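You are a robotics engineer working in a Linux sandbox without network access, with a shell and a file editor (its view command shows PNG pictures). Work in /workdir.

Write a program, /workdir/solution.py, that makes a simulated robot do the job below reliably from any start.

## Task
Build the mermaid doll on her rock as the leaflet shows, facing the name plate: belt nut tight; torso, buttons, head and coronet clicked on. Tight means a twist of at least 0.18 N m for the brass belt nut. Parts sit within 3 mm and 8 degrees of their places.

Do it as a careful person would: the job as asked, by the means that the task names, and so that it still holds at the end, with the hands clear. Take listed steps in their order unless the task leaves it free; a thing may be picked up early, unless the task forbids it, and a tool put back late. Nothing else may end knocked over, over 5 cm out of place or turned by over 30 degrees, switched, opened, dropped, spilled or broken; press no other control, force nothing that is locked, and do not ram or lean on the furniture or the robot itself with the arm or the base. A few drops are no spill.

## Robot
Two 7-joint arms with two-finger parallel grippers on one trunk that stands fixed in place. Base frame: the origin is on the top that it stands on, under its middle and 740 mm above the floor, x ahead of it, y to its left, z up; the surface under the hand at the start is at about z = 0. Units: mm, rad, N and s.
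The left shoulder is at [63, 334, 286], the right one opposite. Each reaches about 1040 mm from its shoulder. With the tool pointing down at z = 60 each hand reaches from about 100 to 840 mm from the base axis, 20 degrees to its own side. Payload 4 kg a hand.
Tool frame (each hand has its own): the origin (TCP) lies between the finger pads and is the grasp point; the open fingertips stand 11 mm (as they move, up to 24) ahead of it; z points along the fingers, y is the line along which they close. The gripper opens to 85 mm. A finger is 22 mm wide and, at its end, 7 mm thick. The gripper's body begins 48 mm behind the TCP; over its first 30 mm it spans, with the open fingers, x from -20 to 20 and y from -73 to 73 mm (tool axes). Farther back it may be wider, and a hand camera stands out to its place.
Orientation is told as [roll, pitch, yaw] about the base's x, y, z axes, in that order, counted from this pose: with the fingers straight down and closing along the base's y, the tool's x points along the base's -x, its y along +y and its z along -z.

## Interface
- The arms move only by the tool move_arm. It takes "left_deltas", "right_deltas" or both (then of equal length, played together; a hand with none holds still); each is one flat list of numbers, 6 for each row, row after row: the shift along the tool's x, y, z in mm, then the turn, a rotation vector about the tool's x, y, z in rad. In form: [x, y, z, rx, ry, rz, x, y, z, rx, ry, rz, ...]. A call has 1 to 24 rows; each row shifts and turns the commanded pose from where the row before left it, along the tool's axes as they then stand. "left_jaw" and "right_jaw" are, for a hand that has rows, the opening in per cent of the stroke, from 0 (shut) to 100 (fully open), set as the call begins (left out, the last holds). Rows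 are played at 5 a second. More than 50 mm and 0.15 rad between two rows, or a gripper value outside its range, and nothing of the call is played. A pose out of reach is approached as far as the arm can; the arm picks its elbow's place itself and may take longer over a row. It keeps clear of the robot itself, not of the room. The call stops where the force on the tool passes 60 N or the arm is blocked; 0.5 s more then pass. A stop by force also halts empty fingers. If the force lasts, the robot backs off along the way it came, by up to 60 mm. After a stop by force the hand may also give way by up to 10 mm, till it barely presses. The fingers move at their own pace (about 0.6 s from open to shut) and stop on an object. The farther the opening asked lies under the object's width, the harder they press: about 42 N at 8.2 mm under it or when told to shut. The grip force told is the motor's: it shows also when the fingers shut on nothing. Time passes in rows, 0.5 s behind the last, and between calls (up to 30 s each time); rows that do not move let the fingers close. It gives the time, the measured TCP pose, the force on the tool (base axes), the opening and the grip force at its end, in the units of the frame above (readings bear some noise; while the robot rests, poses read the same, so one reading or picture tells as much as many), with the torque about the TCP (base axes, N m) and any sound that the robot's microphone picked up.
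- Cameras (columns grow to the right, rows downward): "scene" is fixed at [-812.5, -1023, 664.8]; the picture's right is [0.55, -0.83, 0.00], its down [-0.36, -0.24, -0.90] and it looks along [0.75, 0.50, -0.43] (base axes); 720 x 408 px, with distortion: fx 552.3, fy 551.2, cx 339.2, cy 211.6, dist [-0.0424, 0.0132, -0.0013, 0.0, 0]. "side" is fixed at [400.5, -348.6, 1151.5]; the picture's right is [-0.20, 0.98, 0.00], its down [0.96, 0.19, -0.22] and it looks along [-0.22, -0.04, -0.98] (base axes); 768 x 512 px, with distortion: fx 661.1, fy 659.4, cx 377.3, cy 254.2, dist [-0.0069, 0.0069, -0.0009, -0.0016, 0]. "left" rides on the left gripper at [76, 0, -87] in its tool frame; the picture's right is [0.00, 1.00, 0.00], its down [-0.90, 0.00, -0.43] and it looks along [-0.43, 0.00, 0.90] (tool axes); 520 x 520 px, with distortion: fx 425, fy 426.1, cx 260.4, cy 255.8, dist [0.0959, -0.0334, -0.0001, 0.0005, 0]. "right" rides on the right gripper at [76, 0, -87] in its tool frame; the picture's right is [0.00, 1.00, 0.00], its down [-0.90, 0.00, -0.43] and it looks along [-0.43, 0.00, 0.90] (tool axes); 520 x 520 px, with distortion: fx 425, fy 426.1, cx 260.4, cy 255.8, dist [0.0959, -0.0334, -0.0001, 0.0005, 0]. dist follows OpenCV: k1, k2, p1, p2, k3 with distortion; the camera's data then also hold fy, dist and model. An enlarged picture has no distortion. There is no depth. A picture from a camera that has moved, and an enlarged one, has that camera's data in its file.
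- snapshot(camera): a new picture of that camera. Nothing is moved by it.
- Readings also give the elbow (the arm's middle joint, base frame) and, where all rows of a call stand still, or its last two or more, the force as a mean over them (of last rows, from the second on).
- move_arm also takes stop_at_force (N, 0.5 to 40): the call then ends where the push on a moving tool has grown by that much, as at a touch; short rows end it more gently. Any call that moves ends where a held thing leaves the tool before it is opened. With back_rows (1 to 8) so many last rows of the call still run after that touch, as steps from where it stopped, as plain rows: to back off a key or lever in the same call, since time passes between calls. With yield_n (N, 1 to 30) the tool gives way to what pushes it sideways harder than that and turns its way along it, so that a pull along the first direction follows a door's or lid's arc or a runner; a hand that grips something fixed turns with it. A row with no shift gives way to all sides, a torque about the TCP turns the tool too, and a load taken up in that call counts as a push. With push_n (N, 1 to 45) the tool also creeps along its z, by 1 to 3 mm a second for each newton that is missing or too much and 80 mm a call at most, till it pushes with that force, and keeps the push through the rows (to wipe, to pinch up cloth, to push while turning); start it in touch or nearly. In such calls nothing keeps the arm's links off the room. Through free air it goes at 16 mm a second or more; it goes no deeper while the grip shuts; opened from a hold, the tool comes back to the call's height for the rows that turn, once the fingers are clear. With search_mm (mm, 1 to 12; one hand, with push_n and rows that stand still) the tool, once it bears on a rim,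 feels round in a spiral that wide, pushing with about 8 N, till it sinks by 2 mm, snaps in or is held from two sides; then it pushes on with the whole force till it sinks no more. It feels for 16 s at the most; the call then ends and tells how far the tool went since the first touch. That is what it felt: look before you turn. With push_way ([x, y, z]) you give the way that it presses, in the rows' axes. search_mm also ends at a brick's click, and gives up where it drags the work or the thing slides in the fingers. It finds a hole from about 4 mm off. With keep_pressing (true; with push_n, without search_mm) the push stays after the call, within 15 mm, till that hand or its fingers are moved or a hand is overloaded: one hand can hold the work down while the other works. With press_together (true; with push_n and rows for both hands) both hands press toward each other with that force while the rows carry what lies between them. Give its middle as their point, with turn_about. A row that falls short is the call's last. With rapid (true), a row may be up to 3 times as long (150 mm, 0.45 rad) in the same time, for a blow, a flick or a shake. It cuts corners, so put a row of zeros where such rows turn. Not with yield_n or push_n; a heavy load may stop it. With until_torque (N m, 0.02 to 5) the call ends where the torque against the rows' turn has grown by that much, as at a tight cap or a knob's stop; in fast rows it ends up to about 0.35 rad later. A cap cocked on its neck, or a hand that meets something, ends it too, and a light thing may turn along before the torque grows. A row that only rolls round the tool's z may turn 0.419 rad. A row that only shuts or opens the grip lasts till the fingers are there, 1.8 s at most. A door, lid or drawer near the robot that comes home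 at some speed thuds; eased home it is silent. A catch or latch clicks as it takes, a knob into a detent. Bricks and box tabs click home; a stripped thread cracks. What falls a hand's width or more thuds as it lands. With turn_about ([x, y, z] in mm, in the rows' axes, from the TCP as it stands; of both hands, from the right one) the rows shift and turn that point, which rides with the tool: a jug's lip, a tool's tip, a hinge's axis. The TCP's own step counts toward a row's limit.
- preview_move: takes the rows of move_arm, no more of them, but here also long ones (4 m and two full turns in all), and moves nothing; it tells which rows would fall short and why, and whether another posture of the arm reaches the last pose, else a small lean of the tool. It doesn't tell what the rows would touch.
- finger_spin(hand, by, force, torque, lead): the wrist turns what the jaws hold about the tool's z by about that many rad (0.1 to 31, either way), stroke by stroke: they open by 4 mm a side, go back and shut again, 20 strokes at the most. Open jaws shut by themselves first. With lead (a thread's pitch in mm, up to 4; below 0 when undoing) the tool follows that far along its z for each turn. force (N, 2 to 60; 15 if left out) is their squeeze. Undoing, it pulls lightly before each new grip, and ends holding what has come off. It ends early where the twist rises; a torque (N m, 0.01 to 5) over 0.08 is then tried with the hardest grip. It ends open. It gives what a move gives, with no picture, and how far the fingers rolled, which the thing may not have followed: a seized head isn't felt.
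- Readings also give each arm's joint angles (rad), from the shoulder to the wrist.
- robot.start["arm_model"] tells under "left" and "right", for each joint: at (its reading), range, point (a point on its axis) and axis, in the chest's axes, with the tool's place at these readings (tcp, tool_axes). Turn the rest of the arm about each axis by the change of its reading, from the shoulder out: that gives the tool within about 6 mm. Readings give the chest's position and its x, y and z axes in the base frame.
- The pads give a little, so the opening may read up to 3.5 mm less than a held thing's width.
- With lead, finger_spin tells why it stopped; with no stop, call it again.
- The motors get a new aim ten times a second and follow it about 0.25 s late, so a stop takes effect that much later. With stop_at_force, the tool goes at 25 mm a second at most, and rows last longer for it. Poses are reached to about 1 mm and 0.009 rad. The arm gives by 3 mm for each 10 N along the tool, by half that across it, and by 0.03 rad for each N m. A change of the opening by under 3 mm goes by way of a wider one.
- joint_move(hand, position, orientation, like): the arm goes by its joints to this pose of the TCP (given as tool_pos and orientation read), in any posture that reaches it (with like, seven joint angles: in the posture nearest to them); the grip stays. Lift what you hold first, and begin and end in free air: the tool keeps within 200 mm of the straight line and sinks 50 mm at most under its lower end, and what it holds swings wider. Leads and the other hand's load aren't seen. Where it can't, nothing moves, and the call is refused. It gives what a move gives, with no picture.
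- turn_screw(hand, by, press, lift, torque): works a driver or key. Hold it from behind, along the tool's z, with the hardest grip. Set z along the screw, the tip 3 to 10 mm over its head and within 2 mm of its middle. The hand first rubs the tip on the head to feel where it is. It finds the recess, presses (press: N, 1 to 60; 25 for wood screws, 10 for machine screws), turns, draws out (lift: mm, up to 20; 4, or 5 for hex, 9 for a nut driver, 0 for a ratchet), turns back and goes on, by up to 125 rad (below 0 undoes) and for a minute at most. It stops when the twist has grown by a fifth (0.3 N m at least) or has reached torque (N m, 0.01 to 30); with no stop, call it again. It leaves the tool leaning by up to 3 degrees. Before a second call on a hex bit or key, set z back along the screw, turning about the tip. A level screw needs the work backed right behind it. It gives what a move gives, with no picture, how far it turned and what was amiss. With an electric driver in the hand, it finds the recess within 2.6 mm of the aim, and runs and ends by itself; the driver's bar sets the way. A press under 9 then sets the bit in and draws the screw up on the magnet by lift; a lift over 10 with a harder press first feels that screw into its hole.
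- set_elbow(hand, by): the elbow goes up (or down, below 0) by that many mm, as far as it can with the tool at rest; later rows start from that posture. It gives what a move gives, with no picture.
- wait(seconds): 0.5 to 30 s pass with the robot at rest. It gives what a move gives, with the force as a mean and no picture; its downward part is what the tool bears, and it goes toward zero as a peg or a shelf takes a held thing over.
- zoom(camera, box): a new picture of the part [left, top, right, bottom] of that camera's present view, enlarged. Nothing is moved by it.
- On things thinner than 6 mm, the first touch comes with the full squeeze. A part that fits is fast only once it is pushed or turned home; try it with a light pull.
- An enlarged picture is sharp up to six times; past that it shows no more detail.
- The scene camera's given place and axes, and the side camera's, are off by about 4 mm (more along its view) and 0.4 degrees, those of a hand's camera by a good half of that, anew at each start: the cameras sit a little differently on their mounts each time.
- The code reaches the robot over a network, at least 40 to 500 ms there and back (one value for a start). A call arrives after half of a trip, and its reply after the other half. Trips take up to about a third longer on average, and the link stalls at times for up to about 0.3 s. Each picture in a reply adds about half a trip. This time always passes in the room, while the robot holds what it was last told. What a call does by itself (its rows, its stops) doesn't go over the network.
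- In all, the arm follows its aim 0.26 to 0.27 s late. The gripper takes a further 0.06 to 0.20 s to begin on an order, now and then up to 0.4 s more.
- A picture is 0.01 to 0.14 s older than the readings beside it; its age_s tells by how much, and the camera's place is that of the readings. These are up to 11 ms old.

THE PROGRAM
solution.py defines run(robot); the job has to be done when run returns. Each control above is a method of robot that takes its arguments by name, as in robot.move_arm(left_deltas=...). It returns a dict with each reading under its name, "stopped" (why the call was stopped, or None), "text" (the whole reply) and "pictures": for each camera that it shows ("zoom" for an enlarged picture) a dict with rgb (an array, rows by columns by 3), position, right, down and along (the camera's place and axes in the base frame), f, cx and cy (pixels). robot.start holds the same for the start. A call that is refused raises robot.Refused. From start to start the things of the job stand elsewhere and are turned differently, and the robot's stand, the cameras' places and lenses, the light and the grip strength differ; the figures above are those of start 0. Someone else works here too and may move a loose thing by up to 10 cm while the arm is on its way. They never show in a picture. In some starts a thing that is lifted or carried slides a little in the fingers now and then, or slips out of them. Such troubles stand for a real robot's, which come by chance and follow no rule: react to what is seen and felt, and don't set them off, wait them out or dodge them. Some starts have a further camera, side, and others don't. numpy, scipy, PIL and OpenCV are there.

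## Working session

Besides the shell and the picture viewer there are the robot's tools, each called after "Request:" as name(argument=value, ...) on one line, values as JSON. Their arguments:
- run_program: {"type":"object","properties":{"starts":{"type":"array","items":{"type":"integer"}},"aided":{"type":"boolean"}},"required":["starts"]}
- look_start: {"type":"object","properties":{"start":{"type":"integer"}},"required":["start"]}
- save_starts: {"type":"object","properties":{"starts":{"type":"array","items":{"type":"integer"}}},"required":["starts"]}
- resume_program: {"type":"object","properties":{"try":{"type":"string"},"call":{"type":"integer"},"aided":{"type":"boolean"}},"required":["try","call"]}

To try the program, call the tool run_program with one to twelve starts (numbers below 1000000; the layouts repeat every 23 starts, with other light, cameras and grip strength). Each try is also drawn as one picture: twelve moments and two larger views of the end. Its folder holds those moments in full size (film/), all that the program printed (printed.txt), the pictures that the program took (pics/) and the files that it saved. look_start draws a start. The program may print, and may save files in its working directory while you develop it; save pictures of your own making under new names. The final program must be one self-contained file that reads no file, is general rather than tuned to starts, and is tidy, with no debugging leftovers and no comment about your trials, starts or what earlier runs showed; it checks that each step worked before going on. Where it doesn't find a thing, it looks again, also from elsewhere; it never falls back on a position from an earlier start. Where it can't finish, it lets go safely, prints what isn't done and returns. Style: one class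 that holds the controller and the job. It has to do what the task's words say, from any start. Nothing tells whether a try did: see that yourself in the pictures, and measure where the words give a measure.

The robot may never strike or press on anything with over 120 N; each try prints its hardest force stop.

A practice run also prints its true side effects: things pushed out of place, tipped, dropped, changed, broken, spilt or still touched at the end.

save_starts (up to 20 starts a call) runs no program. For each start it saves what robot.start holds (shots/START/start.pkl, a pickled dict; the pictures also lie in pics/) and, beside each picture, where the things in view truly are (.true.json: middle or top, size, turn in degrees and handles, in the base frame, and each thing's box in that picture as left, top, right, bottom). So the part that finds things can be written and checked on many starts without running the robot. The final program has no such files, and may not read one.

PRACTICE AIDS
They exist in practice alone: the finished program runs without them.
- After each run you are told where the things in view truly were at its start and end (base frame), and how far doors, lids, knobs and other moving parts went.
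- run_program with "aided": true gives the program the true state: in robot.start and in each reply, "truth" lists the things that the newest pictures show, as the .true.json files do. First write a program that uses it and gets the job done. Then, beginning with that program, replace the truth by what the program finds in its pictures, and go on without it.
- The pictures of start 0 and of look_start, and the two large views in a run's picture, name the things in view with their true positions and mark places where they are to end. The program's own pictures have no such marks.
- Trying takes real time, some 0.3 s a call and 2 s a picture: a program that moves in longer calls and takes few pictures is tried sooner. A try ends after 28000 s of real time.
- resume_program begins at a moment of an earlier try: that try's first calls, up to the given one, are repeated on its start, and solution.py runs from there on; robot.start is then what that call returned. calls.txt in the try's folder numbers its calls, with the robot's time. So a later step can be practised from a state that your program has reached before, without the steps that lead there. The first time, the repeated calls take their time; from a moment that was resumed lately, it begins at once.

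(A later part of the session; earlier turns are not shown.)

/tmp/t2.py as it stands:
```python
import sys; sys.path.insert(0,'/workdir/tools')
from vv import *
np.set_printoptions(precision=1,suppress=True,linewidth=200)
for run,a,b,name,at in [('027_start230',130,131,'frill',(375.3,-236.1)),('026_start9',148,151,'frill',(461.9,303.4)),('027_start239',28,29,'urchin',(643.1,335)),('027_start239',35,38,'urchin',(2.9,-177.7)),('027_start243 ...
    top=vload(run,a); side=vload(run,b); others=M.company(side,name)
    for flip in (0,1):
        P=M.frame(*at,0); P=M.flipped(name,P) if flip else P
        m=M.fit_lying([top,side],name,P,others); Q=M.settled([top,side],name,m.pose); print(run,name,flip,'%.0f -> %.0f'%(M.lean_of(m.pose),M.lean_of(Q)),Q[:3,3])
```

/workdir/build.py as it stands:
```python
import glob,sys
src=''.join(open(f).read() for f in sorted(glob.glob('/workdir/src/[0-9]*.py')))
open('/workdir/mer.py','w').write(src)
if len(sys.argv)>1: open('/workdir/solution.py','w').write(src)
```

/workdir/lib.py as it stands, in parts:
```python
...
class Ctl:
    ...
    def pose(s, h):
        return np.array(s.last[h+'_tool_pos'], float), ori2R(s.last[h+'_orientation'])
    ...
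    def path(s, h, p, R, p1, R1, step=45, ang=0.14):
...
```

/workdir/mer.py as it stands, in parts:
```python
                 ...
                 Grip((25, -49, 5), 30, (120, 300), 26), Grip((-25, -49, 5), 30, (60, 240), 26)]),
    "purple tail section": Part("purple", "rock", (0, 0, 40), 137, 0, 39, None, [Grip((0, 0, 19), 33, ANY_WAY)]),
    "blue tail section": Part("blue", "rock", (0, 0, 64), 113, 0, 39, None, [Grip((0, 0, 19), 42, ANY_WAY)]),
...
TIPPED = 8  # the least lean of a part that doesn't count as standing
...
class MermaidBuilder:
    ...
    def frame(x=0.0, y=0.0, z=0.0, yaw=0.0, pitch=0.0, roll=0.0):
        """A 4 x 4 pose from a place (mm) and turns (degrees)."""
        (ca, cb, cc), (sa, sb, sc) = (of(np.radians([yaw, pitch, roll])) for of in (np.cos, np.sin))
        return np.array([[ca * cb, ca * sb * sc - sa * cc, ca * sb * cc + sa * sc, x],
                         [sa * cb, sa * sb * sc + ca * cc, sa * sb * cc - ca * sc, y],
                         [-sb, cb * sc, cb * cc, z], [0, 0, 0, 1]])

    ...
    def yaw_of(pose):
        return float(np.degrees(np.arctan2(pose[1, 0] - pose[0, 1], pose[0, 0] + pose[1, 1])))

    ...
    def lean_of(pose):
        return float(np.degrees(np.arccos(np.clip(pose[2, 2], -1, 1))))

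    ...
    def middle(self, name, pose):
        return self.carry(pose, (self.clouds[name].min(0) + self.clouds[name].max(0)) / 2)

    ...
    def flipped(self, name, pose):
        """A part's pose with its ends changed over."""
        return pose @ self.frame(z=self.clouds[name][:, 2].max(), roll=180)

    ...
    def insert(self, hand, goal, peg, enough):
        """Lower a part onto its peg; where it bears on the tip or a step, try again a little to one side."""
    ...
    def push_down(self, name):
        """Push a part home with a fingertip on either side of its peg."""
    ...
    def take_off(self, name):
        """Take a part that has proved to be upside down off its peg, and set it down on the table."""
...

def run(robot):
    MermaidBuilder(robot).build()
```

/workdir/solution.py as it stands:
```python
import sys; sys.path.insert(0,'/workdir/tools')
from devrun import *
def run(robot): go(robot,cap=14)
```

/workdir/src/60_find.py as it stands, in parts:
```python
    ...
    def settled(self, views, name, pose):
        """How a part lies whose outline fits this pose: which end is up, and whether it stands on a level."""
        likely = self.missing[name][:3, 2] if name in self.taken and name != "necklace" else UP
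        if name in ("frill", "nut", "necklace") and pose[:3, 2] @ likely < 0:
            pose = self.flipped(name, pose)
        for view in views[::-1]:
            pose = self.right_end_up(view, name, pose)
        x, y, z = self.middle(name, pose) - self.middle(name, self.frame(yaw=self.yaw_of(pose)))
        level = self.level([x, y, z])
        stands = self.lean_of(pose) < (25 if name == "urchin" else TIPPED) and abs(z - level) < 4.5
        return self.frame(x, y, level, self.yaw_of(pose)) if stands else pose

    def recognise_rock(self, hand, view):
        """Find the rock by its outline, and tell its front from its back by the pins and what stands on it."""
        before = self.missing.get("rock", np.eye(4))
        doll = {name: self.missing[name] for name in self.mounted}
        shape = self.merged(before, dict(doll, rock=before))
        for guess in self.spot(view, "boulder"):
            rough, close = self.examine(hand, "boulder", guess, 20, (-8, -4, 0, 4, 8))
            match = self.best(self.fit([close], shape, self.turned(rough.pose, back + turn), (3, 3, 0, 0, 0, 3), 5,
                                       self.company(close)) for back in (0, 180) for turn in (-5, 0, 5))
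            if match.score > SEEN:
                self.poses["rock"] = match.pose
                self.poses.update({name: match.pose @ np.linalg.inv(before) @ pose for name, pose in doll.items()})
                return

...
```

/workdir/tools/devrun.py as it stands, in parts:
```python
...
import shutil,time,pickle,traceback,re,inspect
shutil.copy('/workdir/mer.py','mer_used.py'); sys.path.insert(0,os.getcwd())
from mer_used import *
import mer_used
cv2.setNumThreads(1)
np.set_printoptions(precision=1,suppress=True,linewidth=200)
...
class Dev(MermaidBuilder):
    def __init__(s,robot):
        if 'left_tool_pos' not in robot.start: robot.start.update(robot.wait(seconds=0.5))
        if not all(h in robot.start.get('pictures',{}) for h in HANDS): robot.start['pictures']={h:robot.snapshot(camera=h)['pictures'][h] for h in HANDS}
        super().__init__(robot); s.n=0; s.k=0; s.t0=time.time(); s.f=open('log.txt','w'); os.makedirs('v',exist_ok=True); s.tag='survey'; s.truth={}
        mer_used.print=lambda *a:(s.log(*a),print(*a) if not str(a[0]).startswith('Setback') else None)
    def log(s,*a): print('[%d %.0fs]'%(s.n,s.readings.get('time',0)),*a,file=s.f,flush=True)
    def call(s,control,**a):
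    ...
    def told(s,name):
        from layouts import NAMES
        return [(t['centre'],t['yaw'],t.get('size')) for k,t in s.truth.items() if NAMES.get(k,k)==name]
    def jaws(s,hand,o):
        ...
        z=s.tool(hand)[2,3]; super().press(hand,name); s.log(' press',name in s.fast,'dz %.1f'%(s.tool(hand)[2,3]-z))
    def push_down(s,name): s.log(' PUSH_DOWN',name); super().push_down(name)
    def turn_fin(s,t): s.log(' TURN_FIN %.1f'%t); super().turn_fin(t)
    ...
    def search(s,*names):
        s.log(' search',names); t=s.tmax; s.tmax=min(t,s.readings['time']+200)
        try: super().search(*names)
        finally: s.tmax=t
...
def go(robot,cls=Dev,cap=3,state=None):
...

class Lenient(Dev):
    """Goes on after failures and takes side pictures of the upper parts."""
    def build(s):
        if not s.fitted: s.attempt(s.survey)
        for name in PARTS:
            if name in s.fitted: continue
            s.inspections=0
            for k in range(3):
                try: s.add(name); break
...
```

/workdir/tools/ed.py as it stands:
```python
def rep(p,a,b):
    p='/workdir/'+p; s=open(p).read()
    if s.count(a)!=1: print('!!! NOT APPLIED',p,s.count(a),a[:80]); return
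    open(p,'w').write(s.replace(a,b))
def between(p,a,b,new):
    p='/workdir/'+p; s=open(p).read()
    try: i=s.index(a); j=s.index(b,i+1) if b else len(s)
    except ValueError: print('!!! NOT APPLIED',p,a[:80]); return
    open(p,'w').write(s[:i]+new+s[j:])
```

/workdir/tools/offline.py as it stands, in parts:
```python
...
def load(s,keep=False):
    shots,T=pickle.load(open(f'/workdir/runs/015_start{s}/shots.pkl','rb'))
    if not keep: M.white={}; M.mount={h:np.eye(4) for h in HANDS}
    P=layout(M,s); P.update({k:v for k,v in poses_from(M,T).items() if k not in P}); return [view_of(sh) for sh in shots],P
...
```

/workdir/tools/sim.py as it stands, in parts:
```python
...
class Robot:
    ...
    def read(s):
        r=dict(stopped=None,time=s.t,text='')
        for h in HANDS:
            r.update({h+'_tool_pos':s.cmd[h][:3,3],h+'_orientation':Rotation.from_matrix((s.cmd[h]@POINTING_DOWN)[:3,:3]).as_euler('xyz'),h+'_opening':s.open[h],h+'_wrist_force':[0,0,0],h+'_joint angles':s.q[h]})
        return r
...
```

```bash
cd /workdir; cat > /tmp/e4.py <<'EOF'
import sys; sys.path.insert(0,'/workdir/tools')
from ed import *
between('src/60_find.py','''        x, y, z = self.middle(name, pose) - self.middle(name, self.frame(yaw''','    def recognise_rock','''        if pose[2, 2] < 0:
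            return self.flipped(name, self.levelled(name, self.flipped(name, pose)))
        return self.levelled(name, pose)

    def levelled(self, name, pose):
        """A part's pose, set flat on the level under it if it is nearly so."""
        x, y, z = self.middle(name, pose) - self.middle(name, self.frame(yaw=self.yaw_of(pose)))
        level = self.level([x, y, z])
        stands = self.lean_of(pose) < (25 if name == "urchin" else TIPPED) and abs(z - level) < 4.5
        return self.frame(x, y, level, self.yaw_of(pose)) if stands else pose

''')
rep('src/60_find.py','''"""How a part lies whose outline fits this pose: which end is up, and whether it stands on a level."""''','''"""How a part lies whose outline fits this pose; where its ends look alike, as it was last known to."""''')
EOF
python3 /tmp/e4.py; python3 build.py; cd tools; python3 /tmp/t2.py | sed -n '1,2p;7,8p'; cd ..; cat /tmp/nom.txt | tail -1; for s in 16 238 241 244 249 250 251; do echo -n "$s: "; grep -E "INSPECT|press (True|False)|PUSH_DOWN|TURN_" runs/027_start$s/log.txt | sed -E 's/^\[[^]]*\] +//; s/INSPECT #[0-9]+ //; s/ tail section//; s/ lean [0-9.]+//; s/ xy.*//; s/height/h/; s/turn/t/; s/ t -?0.0//; s/press //' | tail -n +10 | paste -sd'|' | cut -c1-700; done
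```

```text
027_start230 frill 0 2 -> 180 [ 375.4 -236.    10. ]
027_start230 frill 1 180 -> 180 [ 375.3 -236.1   10. ]
027_start239 urchin 0 8 -> 180 [   3.  -177.7   19. ]
027_start239 urchin 1 176 -> 180 [   2.9 -177.7   19. ]
9 True simtime 980 ur:L0/5>0 st:L34/52 slid R-6/24>6 se:L0/18>0 co:L12/14>12 fi:R-26/28>26 pu:R-26/14>26 bl:R-6/7>6 te:L0/7>0 gr:L0/5>0 fr:L0/4>0 nu:L0/4>0 to:L0/4>0 ri:L0/11>0 le:L0/11>0 ri:L0/7>0 le:L0/7>0 ne:L0/10>0 he:L-12/14>12 wi:L0/7>0 co:L0/4>0 [] 15s
16: teal 0.84 h -0.5|green 0.81 h -0.8|frill 0.78 h 1.2|nut 0.64 h 4.9|nut 0.65 h -0.1|True dz -1.0|torso 0.66 h -0.2 t -0.2|right arm 0.64 h 1.5 t 1.1|left arm 0.47 h 0.4 t -2.0|False dz -2.4|right button 0.62 h 0.6|PUSH_DOWN right button|True dz 0.0|right button 0.57 h -0.4|True dz 0.0|left button 0.62 h 0.3|necklace 0.83 h 1.2 t -0.3|True dz -4.6|head 0.04 h -0.3 t 0.1|wig 0.84 h -0.5 t -0.9|True dz 0.0|coronet 0.86 h 1.0 t -0.3
238: teal 0.86 h -0.5|green 0.84 h -0.4|frill 0.78 h 1.0|nut 0.63 h 6.4|nut 0.64 h -0.2|True dz 0.0|torso 0.66 h 0.2 t 0.3|right arm 0.54 h 0.1 t 2.0|left arm 0.62 h 1.0 t 0.5|True dz 0.0|right button 0.59 h 0.3|True dz 0.0|left button 0.62 h 0.6|necklace 0.80 h 0.2 t -0.5|True dz -5.0|head 0.03 h -0.3 t 1.1|wig 0.85 h -0.2 t 0.2|True dz 0.0|coronet 0.86 h 0.8 t -0.2
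241: frill 0.79 h 0.7|nut 0.73 h 5.2|nut 0.65 h 0.8|True dz 0.0|torso 0.66 h -0.1 t -0.3|right arm 0.67 h 1.1 t 0.3|left arm 0.48 h 0.1 t -1.8|True dz -1.2|right button 0.57 h 0.5|True dz 0.0|left button 0.60 h 0.0|necklace 0.80 h 0.5 t -0.2|True dz -4.5|head 0.06 h -0.5 t 0.5|wig 0.84 h -0.5 t 0.9|True dz 0.0|coronet 0.87 h 0.7 t -0.5
244: frill 0.76 h 0.5|nut 0.70 h 4.9|nut 0.63 h 0.8|True dz -1.0|torso 0.63 h -0.1|right arm 0.53 h -0.0 t 0.8|left arm 0.45 h 0.3 t -1.9|True dz -1.6|right button 0.59 h -0.1|True dz -1.1|left button 0.59 h 0.3|necklace 0.82 h 1.3 t -0.5|True dz -5.5|head 0.03 h -0.6 t 1.0|wig 0.85 h 0.0 t -0.5|True dz 0.0|coronet 0.86 h 0.8 t -0.2
249: teal 0.84 h -0.3|green 0.84 h -0.8|frill 0.77 h 0.0|nut 0.67 h 4.8|nut 0.59 h 0.9|True dz 0.0|torso 0.61 h -0.7 t 0.1|right arm 0.50 h 0.1 t -0.5|left arm 0.62 h 1.0 t -0.1|True dz -1.1|right button 0.61 h 0.2|True dz -1.1|left button 0.59 h 0.5|necklace 0.81 h 0.6 t -1.3|True dz -5.5|head 0.04 h -0.6 t 0.6|wig 0.82 h -1.2 t 0.9|True dz 0.0|coronet 0.82 h 0.5 t -0.8
250: frill 0.76 h -0.0|nut 0.70 h 5.2|nut 0.65 h -0.6|True dz 0.0|torso 0.64 h 0.5 t -0.1|right arm 0.50 h 0.6 t 2.5|left arm 0.57 h 1.1 t -1.0|True dz 0.0|right button 0.57 h 0.3|True dz -1.8|left button 0.61 h 0.5|necklace 0.76 h 0.4|True dz -5.2|head 0.03 h -0.1|wig 0.80 h -0.4 t 2.4|True dz 0.0|coronet 0.84 h 0.5 t -0.5
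251: frill 0.76 h -0.3|nut 0.67 h 4.6|nut 0.62 h -0.1|True dz -1.0|torso 0.63 h -0.4 t -0.1|right arm 0.57 h 0.1 t -0.9|left arm 0.56 h 0.0 t -1.2|True dz 0.0|right button 0.63 h -0.1|True dz 0.0|left button 0.61 h 0.5|necklace 0.80 h 0.8 t 0.6|True dz -5.2|head 0.04 h -0.7 t 0.7|wig 0.83 h -1.2 t -0.5|True dz -1.7|coronet 0.87 h 0.6 t 1.1
```

```bash
cd /workdir; cat > tools/embed.py <<'EOF'
"""solution.py = the program with the logging wrapper in the same file."""
m=open('/workdir/mer.py').read(); m=m[:m.index('def run(robot)')]
d=open('/workdir/tools/devrun.py').read(); d=d[d.index('cv2.setNumThreads'):d.index('class Lenient')]
d=d.replace("mer_used.print=lambda *a:(s.log(*a),print(*a) if","globals()['print']=lambda *a:(s.log(*a),PRINT(*a) if").replace("def log(s,*a): print(","def log(s,*a): PRINT(")
d=d.replace("        from layouts import NAMES\n","        NAMES={}\n")
open('/workdir/solution.py','w').write(m+'import os,time,pickle,traceback,inspect\nPRINT=print\n'+d+'\ndef run(robot): go(robot,cap=25)\n')
EOF
python3 - <<'EOF'
import sys; sys.path.insert(0,'/workdir/tools')
from ed import *
rep('tools/devrun.py',"    def push_down(s,name):","    def take_off(s,name): s.log(' TAKE_OFF',name); super().take_off(name)\n    def push_down(s,name):")
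rep('tools/devrun.py',"s.tmax=min(t,s.readings['time']+200)","s.tmax=min(t,s.readings['time']+400)")
EOF
python3 build.py; python3 tools/embed.py; awk 'length>120' mer.py; python3 -m pyflakes mer.py 2>/dev/null; python3 - <<'EOF'
import pickle,os,sys
os.makedirs('/tmp/w',exist_ok=True); os.chdir('/tmp/w'); sys.path.insert(0,'/workdir')
import solution
class R:
    class Refused(Exception): pass
    start=pickle.load(open('/workdir/shots/1/start.pkl','rb'))
    t=0
    def __getattr__(s,n):
        def f(**a):
            s.t+=900; return dict(s.start,time=s.t,stopped=None)
        return f
solution.run(R()); print(open('log.txt').read()[-900:])
EOF
```

```text
This takes too long.
This takes too long.
This takes too long.
Not done: urchin, starfish, seaweed, coral, fin, purple tail section, blue tail section, teal tail section, green tail section, frill, nut, torso, right arm, left arm, right button, left button, necklace, head, wig, coronet.
204, 2.04204], [-3.05433, 3.05433]], 'point': [[60.0, -330.0, -128.3], [63.8, -333.8, 0.0], [115.6, -292.1, 199.7], [158.5, -241.3, 399.4], [301.3, -90.1, 385.0], [376.0, -15.4, 377.7], [375.9, -15.2, 210.2]], 'axis': [[0.0, 0.0, 1.0], [-0.6988, 0.7153, 0.0], [-0.2252, -0.22, -0.9492], [-0.7055, 0.7087, 0.0031], [-0.7068, -0.704, 0.0692], [-0.7057, 0.7085, 0.0001], [-0.0001, -0.0002, 1.0]], 'slides': [False, False, False, False, False, False, False], 'tcp': [375.9, -15.2, 68.2], 'tool_axes': [[-1.0, 0.0003, -0.0001], [0.0003, 1.0, 0.0002], [0.0001, 0.0002, -1.0]]}}} F [ 0.9  0.  -0.5] w 85.0 z 293.8
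[5 4500s] This takes too long.
[5 4500s] Not done: urchin, starfish, seaweed, coral, fin, purple tail section, blue tail section, teal tail section, green tail section, frill, nut, torso, right arm, left arm, right button, left button, necklace, head, wig, coronet.
[5 4500s] END real 0 cpu 2
```

Request:
run_program(starts=[461,462,464,465,466,467,470,472,475,477,478,482])

```text
start 461: the program ran to its end; ended at 1312 s after 605 calls; force stops 0; side effects: none; picture: runs/028_start461/film.png
truly, at the start (base frame, mm): display rock middle [279.0, 101.0, 88.0], turned -99.0 degrees; pink tail fin middle [172.0, 257.0, 6.0], turned -126.0 degrees; purple tail section middle [182.0, 428.0, 12.0], turned -80.0 degrees; blue tail section middle [452.0, 266.0, 12.0], turned -99.0 degrees; teal tail section middle [394.0, 346.0, 12.0], turned -99.0 degrees; green tail section middle [371.0, 264.0, 12.0], turned -99.0 degrees; yellow hip frill middle [491.0, 329.0, 5.0], turned -97.0 degrees; right doll arm middle [325.0, -118.0, 53.0], turned -111.0 degrees; left doll arm middle [299.0, -186.0, 53.0], turned -111.0 degrees; pearl necklace middle [160.0, -110.0, 12.0], turned -111.0 degrees; red yarn wig middle [222.0, -190.0, 47.0], turned -111.0 degrees; red coral middle [319.0, 357.0, 31.0], turned -99.0 degrees; felt seaweed middle [308.0, 428.0, 35.0], turned -134.0 degrees; orange starfish middle [233.0, 336.0, 7.0], turned -134.0 degrees; white sea urchin middle [537.0, 392.0, 10.0], turned -113.0 degrees; brass belt nut middle [416.0, 424.0, 6.0], turned -99.0 degrees
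truly, at the end (base frame, mm): display rock middle [279.0, 101.0, 88.0], turned -99.0 degrees; pink tail fin middle [252.0, 106.0, 34.0], turned -99.0 degrees; purple tail section middle [279.0, 101.0, 52.0], turned -89.0 degrees; blue tail section middle [279.0, 101.0, 76.0], turned -89.0 degrees; teal tail section middle [279.0, 101.0, 100.0], turned -93.0 degrees; green tail section middle [280.0, 101.0, 124.0], turned -93.0 degrees; yellow hip frill middle [279.0, 101.0, 141.0], turned -91.0 degrees; right doll arm middle [267.0, 138.0, 181.0], turned -99.0 degrees; left doll arm middle [256.0, 69.0, 181.0], turned -99.0 degrees; pearl necklace middle [279.0, 101.0, 219.0], turned -128.0 degrees; red yarn wig middle [282.0, 101.0, 243.0], turned -98.0 degrees; red coral middle [312.0, 168.0, 59.0], turned -98.0 degrees; felt seaweed middle [290.0, 26.0, 63.0], turned -98.0 degrees; orange starfish middle [260.0, 174.0, 35.0], turned -99.0 degrees; white sea urchin middle [239.0, 37.0, 38.0], turned -45.0 degrees; brass belt nut middle [279.0, 101.0, 152.0], turned -105.0 degrees
The mermaid is built.

start 462: the program ran to its end; ended at 1235 s after 631 calls; force stops 1, the hardest at 60 N; side effects: none; picture: runs/028_start462/film.png
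truly, at the start (base frame, mm): display rock middle [208.0, -464.0, 88.0], turned -99.0 degrees; pink tail fin middle [203.0, -315.0, 6.0], turned -109.0 degrees; purple tail section middle [247.0, -166.0, 12.0], turned -101.0 degrees; blue tail section middle [381.0, -299.0, 12.0], turned -99.0 degrees; teal tail section middle [323.0, -219.0, 12.0], turned -99.0 degrees; green tail section middle [300.0, -302.0, 12.0], turned -99.0 degrees; yellow hip frill middle [393.0, -206.0, 5.0], turned -103.0 degrees; right doll arm middle [272.0, -705.0, 53.0], turned -107.0 degrees; left doll arm middle [251.0, -774.0, 53.0], turned -107.0 degrees; pearl necklace middle [107.0, -708.0, 12.0], turned -107.0 degrees; red yarn wig middle [175.0, -784.0, 47.0], turned -107.0 degrees; red coral middle [59.0, -209.0, 31.0], turned -134.0 degrees; felt seaweed middle [152.0, -97.0, 35.0], turned -80.0 degrees; orange starfish middle [161.0, -192.0, 7.0], turned -134.0 degrees; white sea urchin middle [430.0, -121.0, 10.0], turned -131.0 degrees; brass belt nut middle [347.0, -143.0, 6.0], turned -98.0 degrees
truly, at the end (base frame, mm): display rock middle [208.0, -465.0, 88.0], turned -99.0 degrees; pink tail fin middle [181.0, -460.0, 34.0], turned -99.0 degrees; purple tail section middle [209.0, -464.0, 52.0], turned 155.0 degrees; blue tail section middle [208.0, -464.0, 76.0], turned -134.0 degrees; teal tail section middle [208.0, -465.0, 100.0], turned -151.0 degrees; green tail section middle [208.0, -464.0, 124.0], turned -124.0 degrees; yellow hip frill middle [209.0, -465.0, 141.0], turned -111.0 degrees; right doll arm middle [196.0, -427.0, 181.0], turned -99.0 degrees; left doll arm middle [185.0, -496.0, 181.0], turned -99.0 degrees; pearl necklace middle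 [209.0, -465.0, 219.0], turned -128.0 degrees; red yarn wig middle [211.0, -465.0, 243.0], turned -98.0 degrees; red coral middle [241.0, -398.0, 59.0], turned -99.0 degrees; felt seaweed middle [219.0, -540.0, 63.0], turned -97.0 degrees; orange starfish middle [189.0, -393.0, 35.0], turned -99.0 degrees; white sea urchin middle [168.0, -529.0, 38.0], turned -95.0 degrees; brass belt nut middle [208.0, -465.0, 152.0], turned -101.0 degrees
The mermaid is built.

start 464: the program ran to its end; ended at 1273 s after 639 calls; force stops 0; side effects: none; picture: runs/028_start464/film.png
truly, at the start (base frame, mm): display rock middle [279.0, 101.0, 88.0], turned -99.0 degrees; pink tail fin middle [123.0, 225.0, 6.0], turned -112.0 degrees; purple tail section middle [191.0, 446.0, 12.0], turned -95.0 degrees; blue tail section middle [452.0, 266.0, 12.0], turned -99.0 degrees; teal tail section middle [408.0, 353.0, 12.0], turned -96.0 degrees; green tail section middle [371.0, 264.0, 12.0], turned -99.0 degrees; yellow hip frill middle [508.0, 344.0, 5.0], turned -102.0 degrees; right doll arm middle [314.0, -114.0, 53.0], turned -114.0 degrees; left doll arm middle [285.0, -181.0, 53.0], turned -114.0 degrees; pearl necklace middle [150.0, -98.0, 12.0], turned -114.0 degrees; red yarn wig middle [208.0, -181.0, 47.0], turned -114.0 degrees; red coral middle [159.0, 367.0, 31.0], turned -81.0 degrees; felt seaweed middle [312.0, 367.0, 35.0], turned -129.0 degrees; orange starfish middle [236.0, 386.0, 7.0], turned -103.0 degrees; white sea urchin middle [529.0, 428.0, 10.0], turned -115.0 degrees; brass belt nut middle [433.0, 438.0, 6.0], turned -105.0 degrees
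truly, at the end (base frame, mm): display rock middle [279.0, 101.0, 88.0], turned -99.0 degrees; pink tail fin middle [252.0, 104.0, 34.0], turned -97.0 degrees; purple tail section middle [279.0, 101.0, 52.0], turned -104.0 degrees; blue tail section middle [279.0, 100.0, 76.0], turned -81.0 degrees; teal tail section middle [280.0, 101.0, 100.0], turned -93.0 degrees; green tail section middle [280.0, 101.0, 124.0], turned -94.0 degrees; yellow hip frill middle [279.0, 101.0, 141.0], turned -96.0 degrees; right doll arm middle [267.0, 138.0, 181.0], turned -99.0 degrees; left doll arm middle [256.0, 69.0, 181.0], turned -98.0 degrees; pearl necklace middle [279.0, 101.0, 219.0], turned -126.0 degrees; red yarn wig middle [282.0, 101.0, 243.0], turned -99.0 degrees; red coral middle [312.0, 167.0, 59.0], turned -100.0 degrees; felt seaweed middle [289.0, 26.0, 63.0], turned -99.0 degrees; orange starfish middle [261.0, 174.0, 35.0], turned -26.0 degrees; white sea urchin middle [239.0, 36.0, 38.0], turned -168.0 degrees; brass belt nut middle [279.0, 101.0, 152.0], turned -111.0 degrees
The mermaid is built.

start 465: the program ran to its end; ended at 1194 s after 606 calls; force stops 0; side effects: none; picture: runs/028_start465/film.png
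truly, at the start (base frame, mm): display rock middle [279.0, 101.0, 88.0], turned -99.0 degrees; pink tail fin middle [152.0, 229.0, 6.0], turned -104.0 degrees; purple tail section middle [236.0, 478.0, 12.0], turned -134.0 degrees; blue tail section middle [452.0, 266.0, 12.0], turned -99.0 degrees; teal tail section middle [394.0, 346.0, 12.0], turned -99.0 degrees; green tail section middle [371.0, 264.0, 12.0], turned -99.0 degrees; yellow hip frill middle [474.0, 344.0, 5.0], turned -99.0 degrees; right doll arm middle [351.0, -127.0, 53.0], turned -111.0 degrees; left doll arm middle [325.0, -194.0, 53.0], turned -111.0 degrees; pearl necklace middle [186.0, -118.0, 12.0], turned -111.0 degrees; red yarn wig middle [248.0, -199.0, 47.0], turned -111.0 degrees; red coral middle [320.0, 357.0, 31.0], turned -99.0 degrees; felt seaweed middle [166.0, 380.0, 35.0], turned -83.0 degrees; orange starfish middle [264.0, 340.0, 7.0], turned -132.0 degrees; white sea urchin middle [500.0, 423.0, 10.0], turned -98.0 degrees; brass belt nut middle [416.0, 424.0, 6.0], turned -99.0 degrees
truly, at the end (base frame, mm): display rock middle [279.0, 101.0, 88.0], turned -99.0 degrees; pink tail fin middle [252.0, 105.0, 34.0], turned -99.0 degrees; purple tail section middle [280.0, 102.0, 52.0], turned -113.0 degrees; blue tail section middle [279.0, 102.0, 76.0], turned -99.0 degrees; teal tail section middle [279.0, 101.0, 100.0], turned -94.0 degrees; green tail section middle [279.0, 101.0, 124.0], turned -93.0 degrees; yellow hip frill middle [279.0, 101.0, 141.0], turned -93.0 degrees; right doll arm middle [267.0, 138.0, 181.0], turned -99.0 degrees; left doll arm middle [256.0, 70.0, 181.0], turned -101.0 degrees; pearl necklace middle [279.0, 100.0, 219.0],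 turned -129.0 degrees; red yarn wig middle [282.0, 101.0, 243.0], turned -98.0 degrees; red coral middle [313.0, 168.0, 59.0], turned -99.0 degrees; felt seaweed middle [290.0, 25.0, 63.0], turned -96.0 degrees; orange starfish middle [262.0, 174.0, 35.0], turned -27.0 degrees; white sea urchin middle [239.0, 36.0, 38.0], turned -151.0 degrees; brass belt nut middle [279.0, 101.0, 152.0], turned -105.0 degrees
The mermaid is built.

start 466: the program ran to its end; ended at 1313 s after 637 calls; force stops 0; side effects: none; picture: runs/028_start466/film.png
truly, at the start (base frame, mm): display rock middle [279.0, 101.0, 88.0], turned -99.0 degrees; pink tail fin middle [193.0, 231.0, 6.0], turned -77.0 degrees; purple tail section middle [337.0, 431.0, 12.0], turned -99.0 degrees; blue tail section middle [452.0, 266.0, 12.0], turned -99.0 degrees; teal tail section middle [394.0, 346.0, 12.0], turned -99.0 degrees; green tail section middle [371.0, 264.0, 12.0], turned -99.0 degrees; yellow hip frill middle [495.0, 344.0, 5.0], turned -105.0 degrees; right doll arm middle [355.0, -121.0, 53.0], turned -101.0 degrees; left doll arm middle [340.0, -192.0, 53.0], turned -101.0 degrees; pearl necklace middle [190.0, -141.0, 12.0], turned -101.0 degrees; red yarn wig middle [266.0, -210.0, 47.0], turned -101.0 degrees; red coral middle [320.0, 357.0, 31.0], turned -99.0 degrees; felt seaweed middle [286.0, 406.0, 35.0], turned -107.0 degrees; orange starfish middle [160.0, 345.0, 7.0], turned -70.0 degrees; white sea urchin middle [572.0, 411.0, 10.0], turned -79.0 degrees; brass belt nut middle [416.0, 424.0, 6.0], turned -99.0 degrees
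truly, at the end (base frame, mm): display rock middle [279.0, 101.0, 88.0], turned -99.0 degrees; pink tail fin middle [252.0, 105.0, 34.0], turned -99.0 degrees; purple tail section middle [280.0, 102.0, 52.0], turned -84.0 degrees; blue tail section middle [280.0, 101.0, 76.0], turned -87.0 degrees; teal tail section middle [279.0, 101.0, 100.0], turned -93.0 degrees; green tail section middle [279.0, 101.0, 124.0], turned -94.0 degrees; yellow hip frill middle [279.0, 101.0, 141.0], turned -99.0 degrees; right doll arm middle [266.0, 139.0, 181.0], turned -99.0 degrees; left doll arm middle [256.0, 69.0, 181.0], turned -98.0 degrees; pearl necklace middle [279.0, 100.0, 219.0], turned -129.0 degrees; red yarn wig middle [281.0, 101.0, 243.0], turned -97.0 degrees; red coral middle [312.0, 168.0, 59.0], turned -99.0 degrees; felt seaweed middle [290.0, 25.0, 63.0], turned -99.0 degrees; orange starfish middle [262.0, 174.0, 35.0], turned -27.0 degrees; white sea urchin middle [239.0, 36.0, 38.0], turned -58.0 degrees; brass belt nut middle [279.0, 101.0, 152.0], turned -108.0 degrees
The mermaid is built.

start 467: the program ran to its end; ended at 1362 s after 610 calls; force stops 0; side effects: none; picture: runs/028_start467/film.png
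truly, at the start (base frame, mm): display rock middle [279.0, 101.0, 88.0], turned -99.0 degrees; pink tail fin middle [209.0, 248.0, 6.0], turned -96.0 degrees; purple tail section middle [328.0, 386.0, 12.0], turned -98.0 degrees; blue tail section middle [452.0, 266.0, 12.0], turned -99.0 degrees; teal tail section middle [394.0, 346.0, 12.0], turned -99.0 degrees; green tail section middle [371.0, 264.0, 12.0], turned -99.0 degrees; yellow hip frill middle [525.0, 340.0, 5.0], turned -126.0 degrees; right doll arm middle [258.0, -130.0, 53.0], turned -125.0 degrees; left doll arm middle [217.0, -189.0, 53.0], turned -125.0 degrees; pearl necklace middle [100.0, -81.0, 12.0], turned -125.0 degrees; red yarn wig middle [141.0, -175.0, 47.0], turned -125.0 degrees; red coral middle [170.0, 349.0, 31.0], turned -117.0 degrees; felt seaweed middle [224.0, 479.0, 35.0], turned -119.0 degrees; orange starfish middle [272.0, 348.0, 7.0], turned -110.0 degrees; white sea urchin middle [567.0, 408.0, 10.0], turned -77.0 degrees; brass belt nut middle [416.0, 424.0, 6.0], turned -99.0 degrees
truly, at the end (base frame, mm): display rock middle [279.0, 101.0, 88.0], turned -99.0 degrees; pink tail fin middle [252.0, 106.0, 34.0], turned -99.0 degrees; purple tail section middle [280.0, 101.0, 52.0], turned -99.0 degrees; blue tail section middle [280.0, 101.0, 76.0], turned -88.0 degrees; teal tail section middle [279.0, 101.0, 100.0], turned -94.0 degrees; green tail section middle [279.0, 101.0, 124.0], turned -94.0 degrees; yellow hip frill middle [279.0, 101.0, 141.0], turned -118.0 degrees; right doll arm middle [267.0, 139.0, 181.0], turned -100.0 degrees; left doll arm middle [256.0, 69.0, 181.0], turned -98.0 degrees; pearl necklace middle [279.0, 100.0, 219.0],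 turned -129.0 degrees; red yarn wig middle [282.0, 101.0, 243.0], turned -98.0 degrees; red coral middle [312.0, 168.0, 59.0], turned -98.0 degrees; felt seaweed middle [290.0, 25.0, 63.0], turned -99.0 degrees; orange starfish middle [263.0, 175.0, 35.0], turned -27.0 degrees; white sea urchin middle [239.0, 36.0, 38.0], turned -56.0 degrees; brass belt nut middle [279.0, 101.0, 152.0], turned -105.0 degrees
The mermaid is built.

start 470: the program ran to its end; ended at 1539 s after 647 calls; force stops 0; side effects: none; picture: runs/028_start470/film.png
truly, at the start (base frame, mm): display rock middle [279.0, 101.0, 88.0], turned -99.0 degrees; pink tail fin middle [164.0, 245.0, 6.0], turned -103.0 degrees; purple tail section middle [337.0, 431.0, 12.0], turned -99.0 degrees; blue tail section middle [452.0, 266.0, 12.0], turned -99.0 degrees; teal tail section middle [394.0, 346.0, 12.0], turned -99.0 degrees; green tail section middle [371.0, 264.0, 12.0], turned -99.0 degrees; yellow hip frill middle [491.0, 334.0, 5.0], turned -97.0 degrees; right doll arm middle [356.0, -128.0, 53.0], turned -100.0 degrees; left doll arm middle [344.0, -200.0, 53.0], turned -99.0 degrees; pearl necklace middle [192.0, -153.0, 12.0], turned -99.0 degrees; red yarn wig middle [270.0, -220.0, 47.0], turned -99.0 degrees; red coral middle [320.0, 357.0, 31.0], turned -99.0 degrees; felt seaweed middle [255.0, 476.0, 35.0], turned -70.0 degrees; orange starfish middle [168.0, 397.0, 7.0], turned -68.0 degrees; white sea urchin middle [526.0, 404.0, 10.0], turned -123.0 degrees; brass belt nut middle [416.0, 424.0, 6.0], turned -99.0 degrees
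truly, at the end (base frame, mm): display rock middle [279.0, 101.0, 88.0], turned -99.0 degrees; pink tail fin middle [252.0, 105.0, 34.0], turned -99.0 degrees; purple tail section middle [279.0, 101.0, 52.0], turned -84.0 degrees; blue tail section middle [279.0, 101.0, 76.0], turned -88.0 degrees; teal tail section middle [279.0, 101.0, 100.0], turned -94.0 degrees; green tail section middle [279.0, 100.0, 124.0], turned -93.0 degrees; yellow hip frill middle [280.0, 101.0, 141.0], turned -91.0 degrees; right doll arm middle [267.0, 139.0, 181.0], turned -99.0 degrees; left doll arm middle [256.0, 69.0, 181.0], turned -99.0 degrees; pearl necklace middle [280.0, 101.0, 219.0], turned -130.0 degrees; red yarn wig middle [282.0, 100.0, 243.0], turned -99.0 degrees; red coral middle [311.0, 167.0, 59.0], turned -97.0 degrees; felt seaweed middle [290.0, 26.0, 63.0], turned -96.0 degrees; orange starfish middle [262.0, 175.0, 35.0], turned -27.0 degrees; white sea urchin middle [238.0, 36.0, 38.0], turned -162.0 degrees; brass belt nut middle [279.0, 101.0, 152.0], turned -105.0 degrees
The mermaid is built.

start 472: the program ran to its end; ended at 1338 s after 609 calls; force stops 0; side effects: none; picture: runs/028_start472/film.png
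truly, at the start (base frame, mm): display rock middle [279.0, 101.0, 88.0], turned -99.0 degrees; pink tail fin middle [224.0, 241.0, 6.0], turned -112.0 degrees; purple tail section middle [337.0, 431.0, 12.0], turned -99.0 degrees; blue tail section middle [452.0, 266.0, 12.0], turned -99.0 degrees; teal tail section middle [393.0, 345.0, 12.0], turned -108.0 degrees; green tail section middle [371.0, 264.0, 12.0], turned -99.0 degrees; yellow hip frill middle [474.0, 344.0, 5.0], turned -99.0 degrees; right doll arm middle [343.0, -126.0, 53.0], turned -111.0 degrees; left doll arm middle [318.0, -194.0, 53.0], turned -111.0 degrees; pearl necklace middle [178.0, -118.0, 12.0], turned -111.0 degrees; red yarn wig middle [241.0, -198.0, 47.0], turned -111.0 degrees; red coral middle [320.0, 357.0, 31.0], turned -99.0 degrees; felt seaweed middle [271.0, 450.0, 35.0], turned -122.0 degrees; orange starfish middle [206.0, 378.0, 7.0], turned -101.0 degrees; white sea urchin middle [499.0, 413.0, 10.0], turned -116.0 degrees; brass belt nut middle [416.0, 424.0, 6.0], turned -99.0 degrees
truly, at the end (base frame, mm): display rock middle [279.0, 101.0, 88.0], turned -99.0 degrees; pink tail fin middle [252.0, 105.0, 34.0], turned -98.0 degrees; purple tail section middle [279.0, 101.0, 52.0], turned -101.0 degrees; blue tail section middle [279.0, 101.0, 76.0], turned -90.0 degrees; teal tail section middle [279.0, 101.0, 100.0], turned -103.0 degrees; green tail section middle [279.0, 100.0, 124.0], turned -93.0 degrees; yellow hip frill middle [279.0, 101.0, 141.0], turned -94.0 degrees; right doll arm middle [267.0, 138.0, 181.0], turned -99.0 degrees; left doll arm middle [256.0, 69.0, 181.0], turned -99.0 degrees; pearl necklace middle [280.0, 101.0, 219.0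], turned -129.0 degrees; red yarn wig middle [282.0, 101.0, 243.0], turned -97.0 degrees; red coral middle [312.0, 167.0, 59.0], turned -98.0 degrees; felt seaweed middle [289.0, 25.0, 63.0], turned -102.0 degrees; orange starfish middle [262.0, 174.0, 35.0], turned -26.0 degrees; white sea urchin middle [238.0, 37.0, 38.0], turned -155.0 degrees; brass belt nut middle [279.0, 101.0, 152.0], turned -104.0 degrees
The mermaid is built.

start 475: the program ran to its end; ended at 1482 s after 621 calls; force stops 0; side effects: none; picture: runs/028_start475/film.png
truly, at the start (base frame, mm): display rock middle [279.0, 101.0, 88.0], turned -99.0 degrees; pink tail fin middle [153.0, 271.0, 6.0], turned -138.0 degrees; purple tail section middle [293.0, 356.0, 12.0], turned -111.0 degrees; blue tail section middle [452.0, 266.0, 12.0], turned -99.0 degrees; teal tail section middle [394.0, 346.0, 12.0], turned -99.0 degrees; green tail section middle [371.0, 264.0, 12.0], turned -99.0 degrees; yellow hip frill middle [497.0, 357.0, 5.0], turned -123.0 degrees; right doll arm middle [335.0, -106.0, 53.0], turned -108.0 degrees; left doll arm middle [313.0, -175.0, 53.0], turned -108.0 degrees; pearl necklace middle [169.0, -107.0, 12.0], turned -108.0 degrees; red yarn wig middle [236.0, -184.0, 47.0], turned -108.0 degrees; red coral middle [190.0, 383.0, 31.0], turned -110.0 degrees; felt seaweed middle [297.0, 439.0, 35.0], turned -135.0 degrees; orange starfish middle [234.0, 320.0, 7.0], turned -84.0 degrees; white sea urchin middle [547.0, 420.0, 10.0], turned -71.0 degrees; brass belt nut middle [416.0, 424.0, 6.0], turned -99.0 degrees
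truly, at the end (base frame, mm): display rock middle [279.0, 101.0, 88.0], turned -99.0 degrees; pink tail fin middle [252.0, 106.0, 34.0], turned -99.0 degrees; purple tail section middle [280.0, 101.0, 52.0], turned -111.0 degrees; blue tail section middle [279.0, 102.0, 76.0], turned -91.0 degrees; teal tail section middle [279.0, 102.0, 100.0], turned -91.0 degrees; green tail section middle [280.0, 101.0, 124.0], turned -94.0 degrees; yellow hip frill middle [280.0, 101.0, 141.0], turned -118.0 degrees; right doll arm middle [267.0, 139.0, 181.0], turned -100.0 degrees; left doll arm middle [256.0, 69.0, 181.0], turned -99.0 degrees; pearl necklace middle [279.0, 100.0, 219.0], turned -129.0 degrees; red yarn wig middle [282.0, 101.0, 243.0], turned -97.0 degrees; red coral middle [312.0, 167.0, 59.0], turned -99.0 degrees; felt seaweed middle [290.0, 25.0, 63.0], turned -99.0 degrees; orange starfish middle [260.0, 173.0, 35.0], turned -99.0 degrees; white sea urchin middle [238.0, 36.0, 38.0], turned -125.0 degrees; brass belt nut middle [279.0, 101.0, 152.0], turned -107.0 degrees
Not done: coronet.

start 477: the program ran to its end; ended at 1362 s after 604 calls; force stops 0; side effects: none; picture: runs/028_start477/film.png
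truly, at the start (base frame, mm): display rock middle [279.0, 101.0, 88.0], turned -99.0 degrees; pink tail fin middle [262.0, 243.0, 6.0], turned -117.0 degrees; purple tail section middle [331.0, 429.0, 12.0], turned -101.0 degrees; blue tail section middle [452.0, 266.0, 12.0], turned -99.0 degrees; teal tail section middle [394.0, 346.0, 12.0], turned -99.0 degrees; green tail section middle [371.0, 264.0, 12.0], turned -99.0 degrees; yellow hip frill middle [480.0, 379.0, 5.0], turned -87.0 degrees; right doll arm middle [287.0, -83.0, 53.0], turned -97.0 degrees; left doll arm middle [278.0, -155.0, 53.0], turned -97.0 degrees; pearl necklace middle [125.0, -115.0, 12.0], turned -97.0 degrees; red yarn wig middle [205.0, -178.0, 47.0], turned -97.0 degrees; red coral middle [320.0, 357.0, 31.0], turned -99.0 degrees; felt seaweed middle [242.0, 415.0, 35.0], turned -78.0 degrees; orange starfish middle [177.0, 328.0, 7.0], turned -67.0 degrees; white sea urchin middle [582.0, 395.0, 10.0], turned -124.0 degrees; brass belt nut middle [416.0, 424.0, 6.0], turned -99.0 degrees
truly, at the end (base frame, mm): display rock middle [279.0, 101.0, 88.0], turned -99.0 degrees; pink tail fin middle [252.0, 105.0, 34.0], turned -99.0 degrees; purple tail section middle [279.0, 102.0, 52.0], turned -95.0 degrees; blue tail section middle [279.0, 101.0, 76.0], turned -89.0 degrees; teal tail section middle [279.0, 100.0, 100.0], turned -94.0 degrees; green tail section middle [279.0, 100.0, 124.0], turned -94.0 degrees; yellow hip frill middle [280.0, 101.0, 141.0], turned -81.0 degrees; right doll arm middle [267.0, 139.0, 181.0], turned -99.0 degrees; left doll arm middle [256.0, 69.0, 181.0], turned -99.0 degrees; pearl necklace middle [279.0, 101.0, 219.0], turned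 -130.0 degrees; red yarn wig middle [282.0, 101.0, 243.0], turned -99.0 degrees; red coral middle [312.0, 168.0, 59.0], turned -99.0 degrees; felt seaweed middle [290.0, 25.0, 63.0], turned -97.0 degrees; orange starfish middle [262.0, 174.0, 35.0], turned -27.0 degrees; white sea urchin middle [238.0, 36.0, 38.0], turned -118.0 degrees; brass belt nut middle [279.0, 101.0, 152.0], turned -101.0 degrees
The mermaid is built.

start 478: the program ran to its end; ended at 1539 s after 641 calls; force stops 0; side effects: none; picture: runs/028_start478/film.png
truly, at the start (base frame, mm): display rock middle [279.0, 101.0, 88.0], turned -99.0 degrees; pink tail fin middle [235.0, 280.0, 6.0], turned -122.0 degrees; purple tail section middle [196.0, 462.0, 12.0], turned -81.0 degrees; blue tail section middle [451.0, 267.0, 12.0], turned -116.0 degrees; teal tail section middle [394.0, 346.0, 12.0], turned -99.0 degrees; green tail section middle [397.0, 232.0, 12.0], turned -118.0 degrees; yellow hip frill middle [474.0, 344.0, 5.0], turned -99.0 degrees; right doll arm middle [371.0, -135.0, 53.0], turned -99.0 degrees; left doll arm middle [359.0, -206.0, 53.0], turned -99.0 degrees; pearl necklace middle [207.0, -161.0, 12.0], turned -99.0 degrees; red yarn wig middle [285.0, -227.0, 47.0], turned -99.0 degrees; red coral middle [320.0, 357.0, 31.0], turned -99.0 degrees; felt seaweed middle [324.0, 433.0, 35.0], turned -107.0 degrees; orange starfish middle [154.0, 367.0, 7.0], turned -77.0 degrees; white sea urchin middle [545.0, 401.0, 10.0], turned -75.0 degrees; brass belt nut middle [416.0, 424.0, 6.0], turned -99.0 degrees
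truly, at the end (base frame, mm): display rock middle [279.0, 101.0, 88.0], turned -99.0 degrees; pink tail fin middle [252.0, 105.0, 34.0], turned -99.0 degrees; purple tail section middle [279.0, 101.0, 52.0], turned -76.0 degrees; blue tail section middle [279.0, 101.0, 76.0], turned -110.0 degrees; teal tail section middle [279.0, 101.0, 100.0], turned -94.0 degrees; green tail section middle [279.0, 100.0, 124.0], turned -111.0 degrees; yellow hip frill middle [280.0, 101.0, 141.0], turned -87.0 degrees; right doll arm middle [267.0, 139.0, 181.0], turned -99.0 degrees; left doll arm middle [256.0, 69.0, 181.0], turned -98.0 degrees; pearl necklace middle [279.0, 100.0, 219.0], turned -158.0 degrees; red yarn wig middle [282.0, 100.0, 243.0], turned -100.0 degrees; red coral middle [312.0, 168.0, 59.0], turned -97.0 degrees; felt seaweed middle [290.0, 26.0, 63.0], turned -100.0 degrees; orange starfish middle [262.0, 174.0, 35.0], turned -27.0 degrees; white sea urchin middle [239.0, 36.0, 38.0], turned -114.0 degrees; brass belt nut middle [279.0, 101.0, 152.0], turned -105.0 degrees
The mermaid is built.

start 482: the program ran to its end; ended at 1471 s after 626 calls; force stops 0; side effects: none; picture: runs/028_start482/film.png
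truly, at the start (base frame, mm): display rock middle [208.0, -464.0, 88.0], turned -99.0 degrees; pink tail fin middle [230.0, -275.0, 6.0], turned -113.0 degrees; purple tail section middle [276.0, -158.0, 12.0], turned -106.0 degrees; blue tail section middle [381.0, -300.0, 12.0], turned -99.0 degrees; teal tail section middle [323.0, -219.0, 12.0], turned -99.0 degrees; green tail section middle [300.0, -302.0, 12.0], turned -99.0 degrees; yellow hip frill middle [426.0, -212.0, 5.0], turned -117.0 degrees; right doll arm middle [240.0, -687.0, 53.0], turned -99.0 degrees; left doll arm middle [229.0, -758.0, 53.0], turned -98.0 degrees; pearl necklace middle [77.0, -714.0, 12.0], turned -99.0 degrees; red yarn wig middle [155.0, -779.0, 47.0], turned -99.0 degrees; red coral middle [110.0, -216.0, 31.0], turned -125.0 degrees; felt seaweed middle [165.0, -124.0, 35.0], turned -92.0 degrees; orange starfish middle [180.0, -194.0, 7.0], turned -114.0 degrees; white sea urchin middle [509.0, -174.0, 10.0], turned -112.0 degrees; brass belt nut middle [345.0, -142.0, 6.0], turned -99.0 degrees
truly, at the end (base frame, mm): display rock middle [208.0, -464.0, 88.0], turned -99.0 degrees; pink tail fin middle [181.0, -460.0, 34.0], turned -99.0 degrees; purple tail section middle [208.0, -465.0, 52.0], turned -114.0 degrees; blue tail section middle [209.0, -464.0, 76.0], turned -133.0 degrees; teal tail section middle [208.0, -465.0, 100.0], turned -151.0 degrees; green tail section middle [208.0, -464.0, 124.0], turned -123.0 degrees; yellow hip frill middle [209.0, -465.0, 141.0], turned -113.0 degrees; right doll arm middle [196.0, -427.0, 181.0], turned -100.0 degrees; left doll arm middle [185.0, -496.0, 181.0], turned -99.0 degrees; pearl necklace middle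 [208.0, -465.0, 219.0], turned -129.0 degrees; red yarn wig middle [211.0, -465.0, 243.0], turned -100.0 degrees; red coral middle [242.0, -398.0, 59.0], turned -99.0 degrees; felt seaweed middle [219.0, -540.0, 63.0], turned -96.0 degrees; orange starfish middle [191.0, -391.0, 35.0], turned -27.0 degrees; white sea urchin middle [168.0, -529.0, 38.0], turned -46.0 degrees; brass belt nut middle [208.0, -464.0, 152.0], turned -105.0 degrees
The mermaid is built.
```

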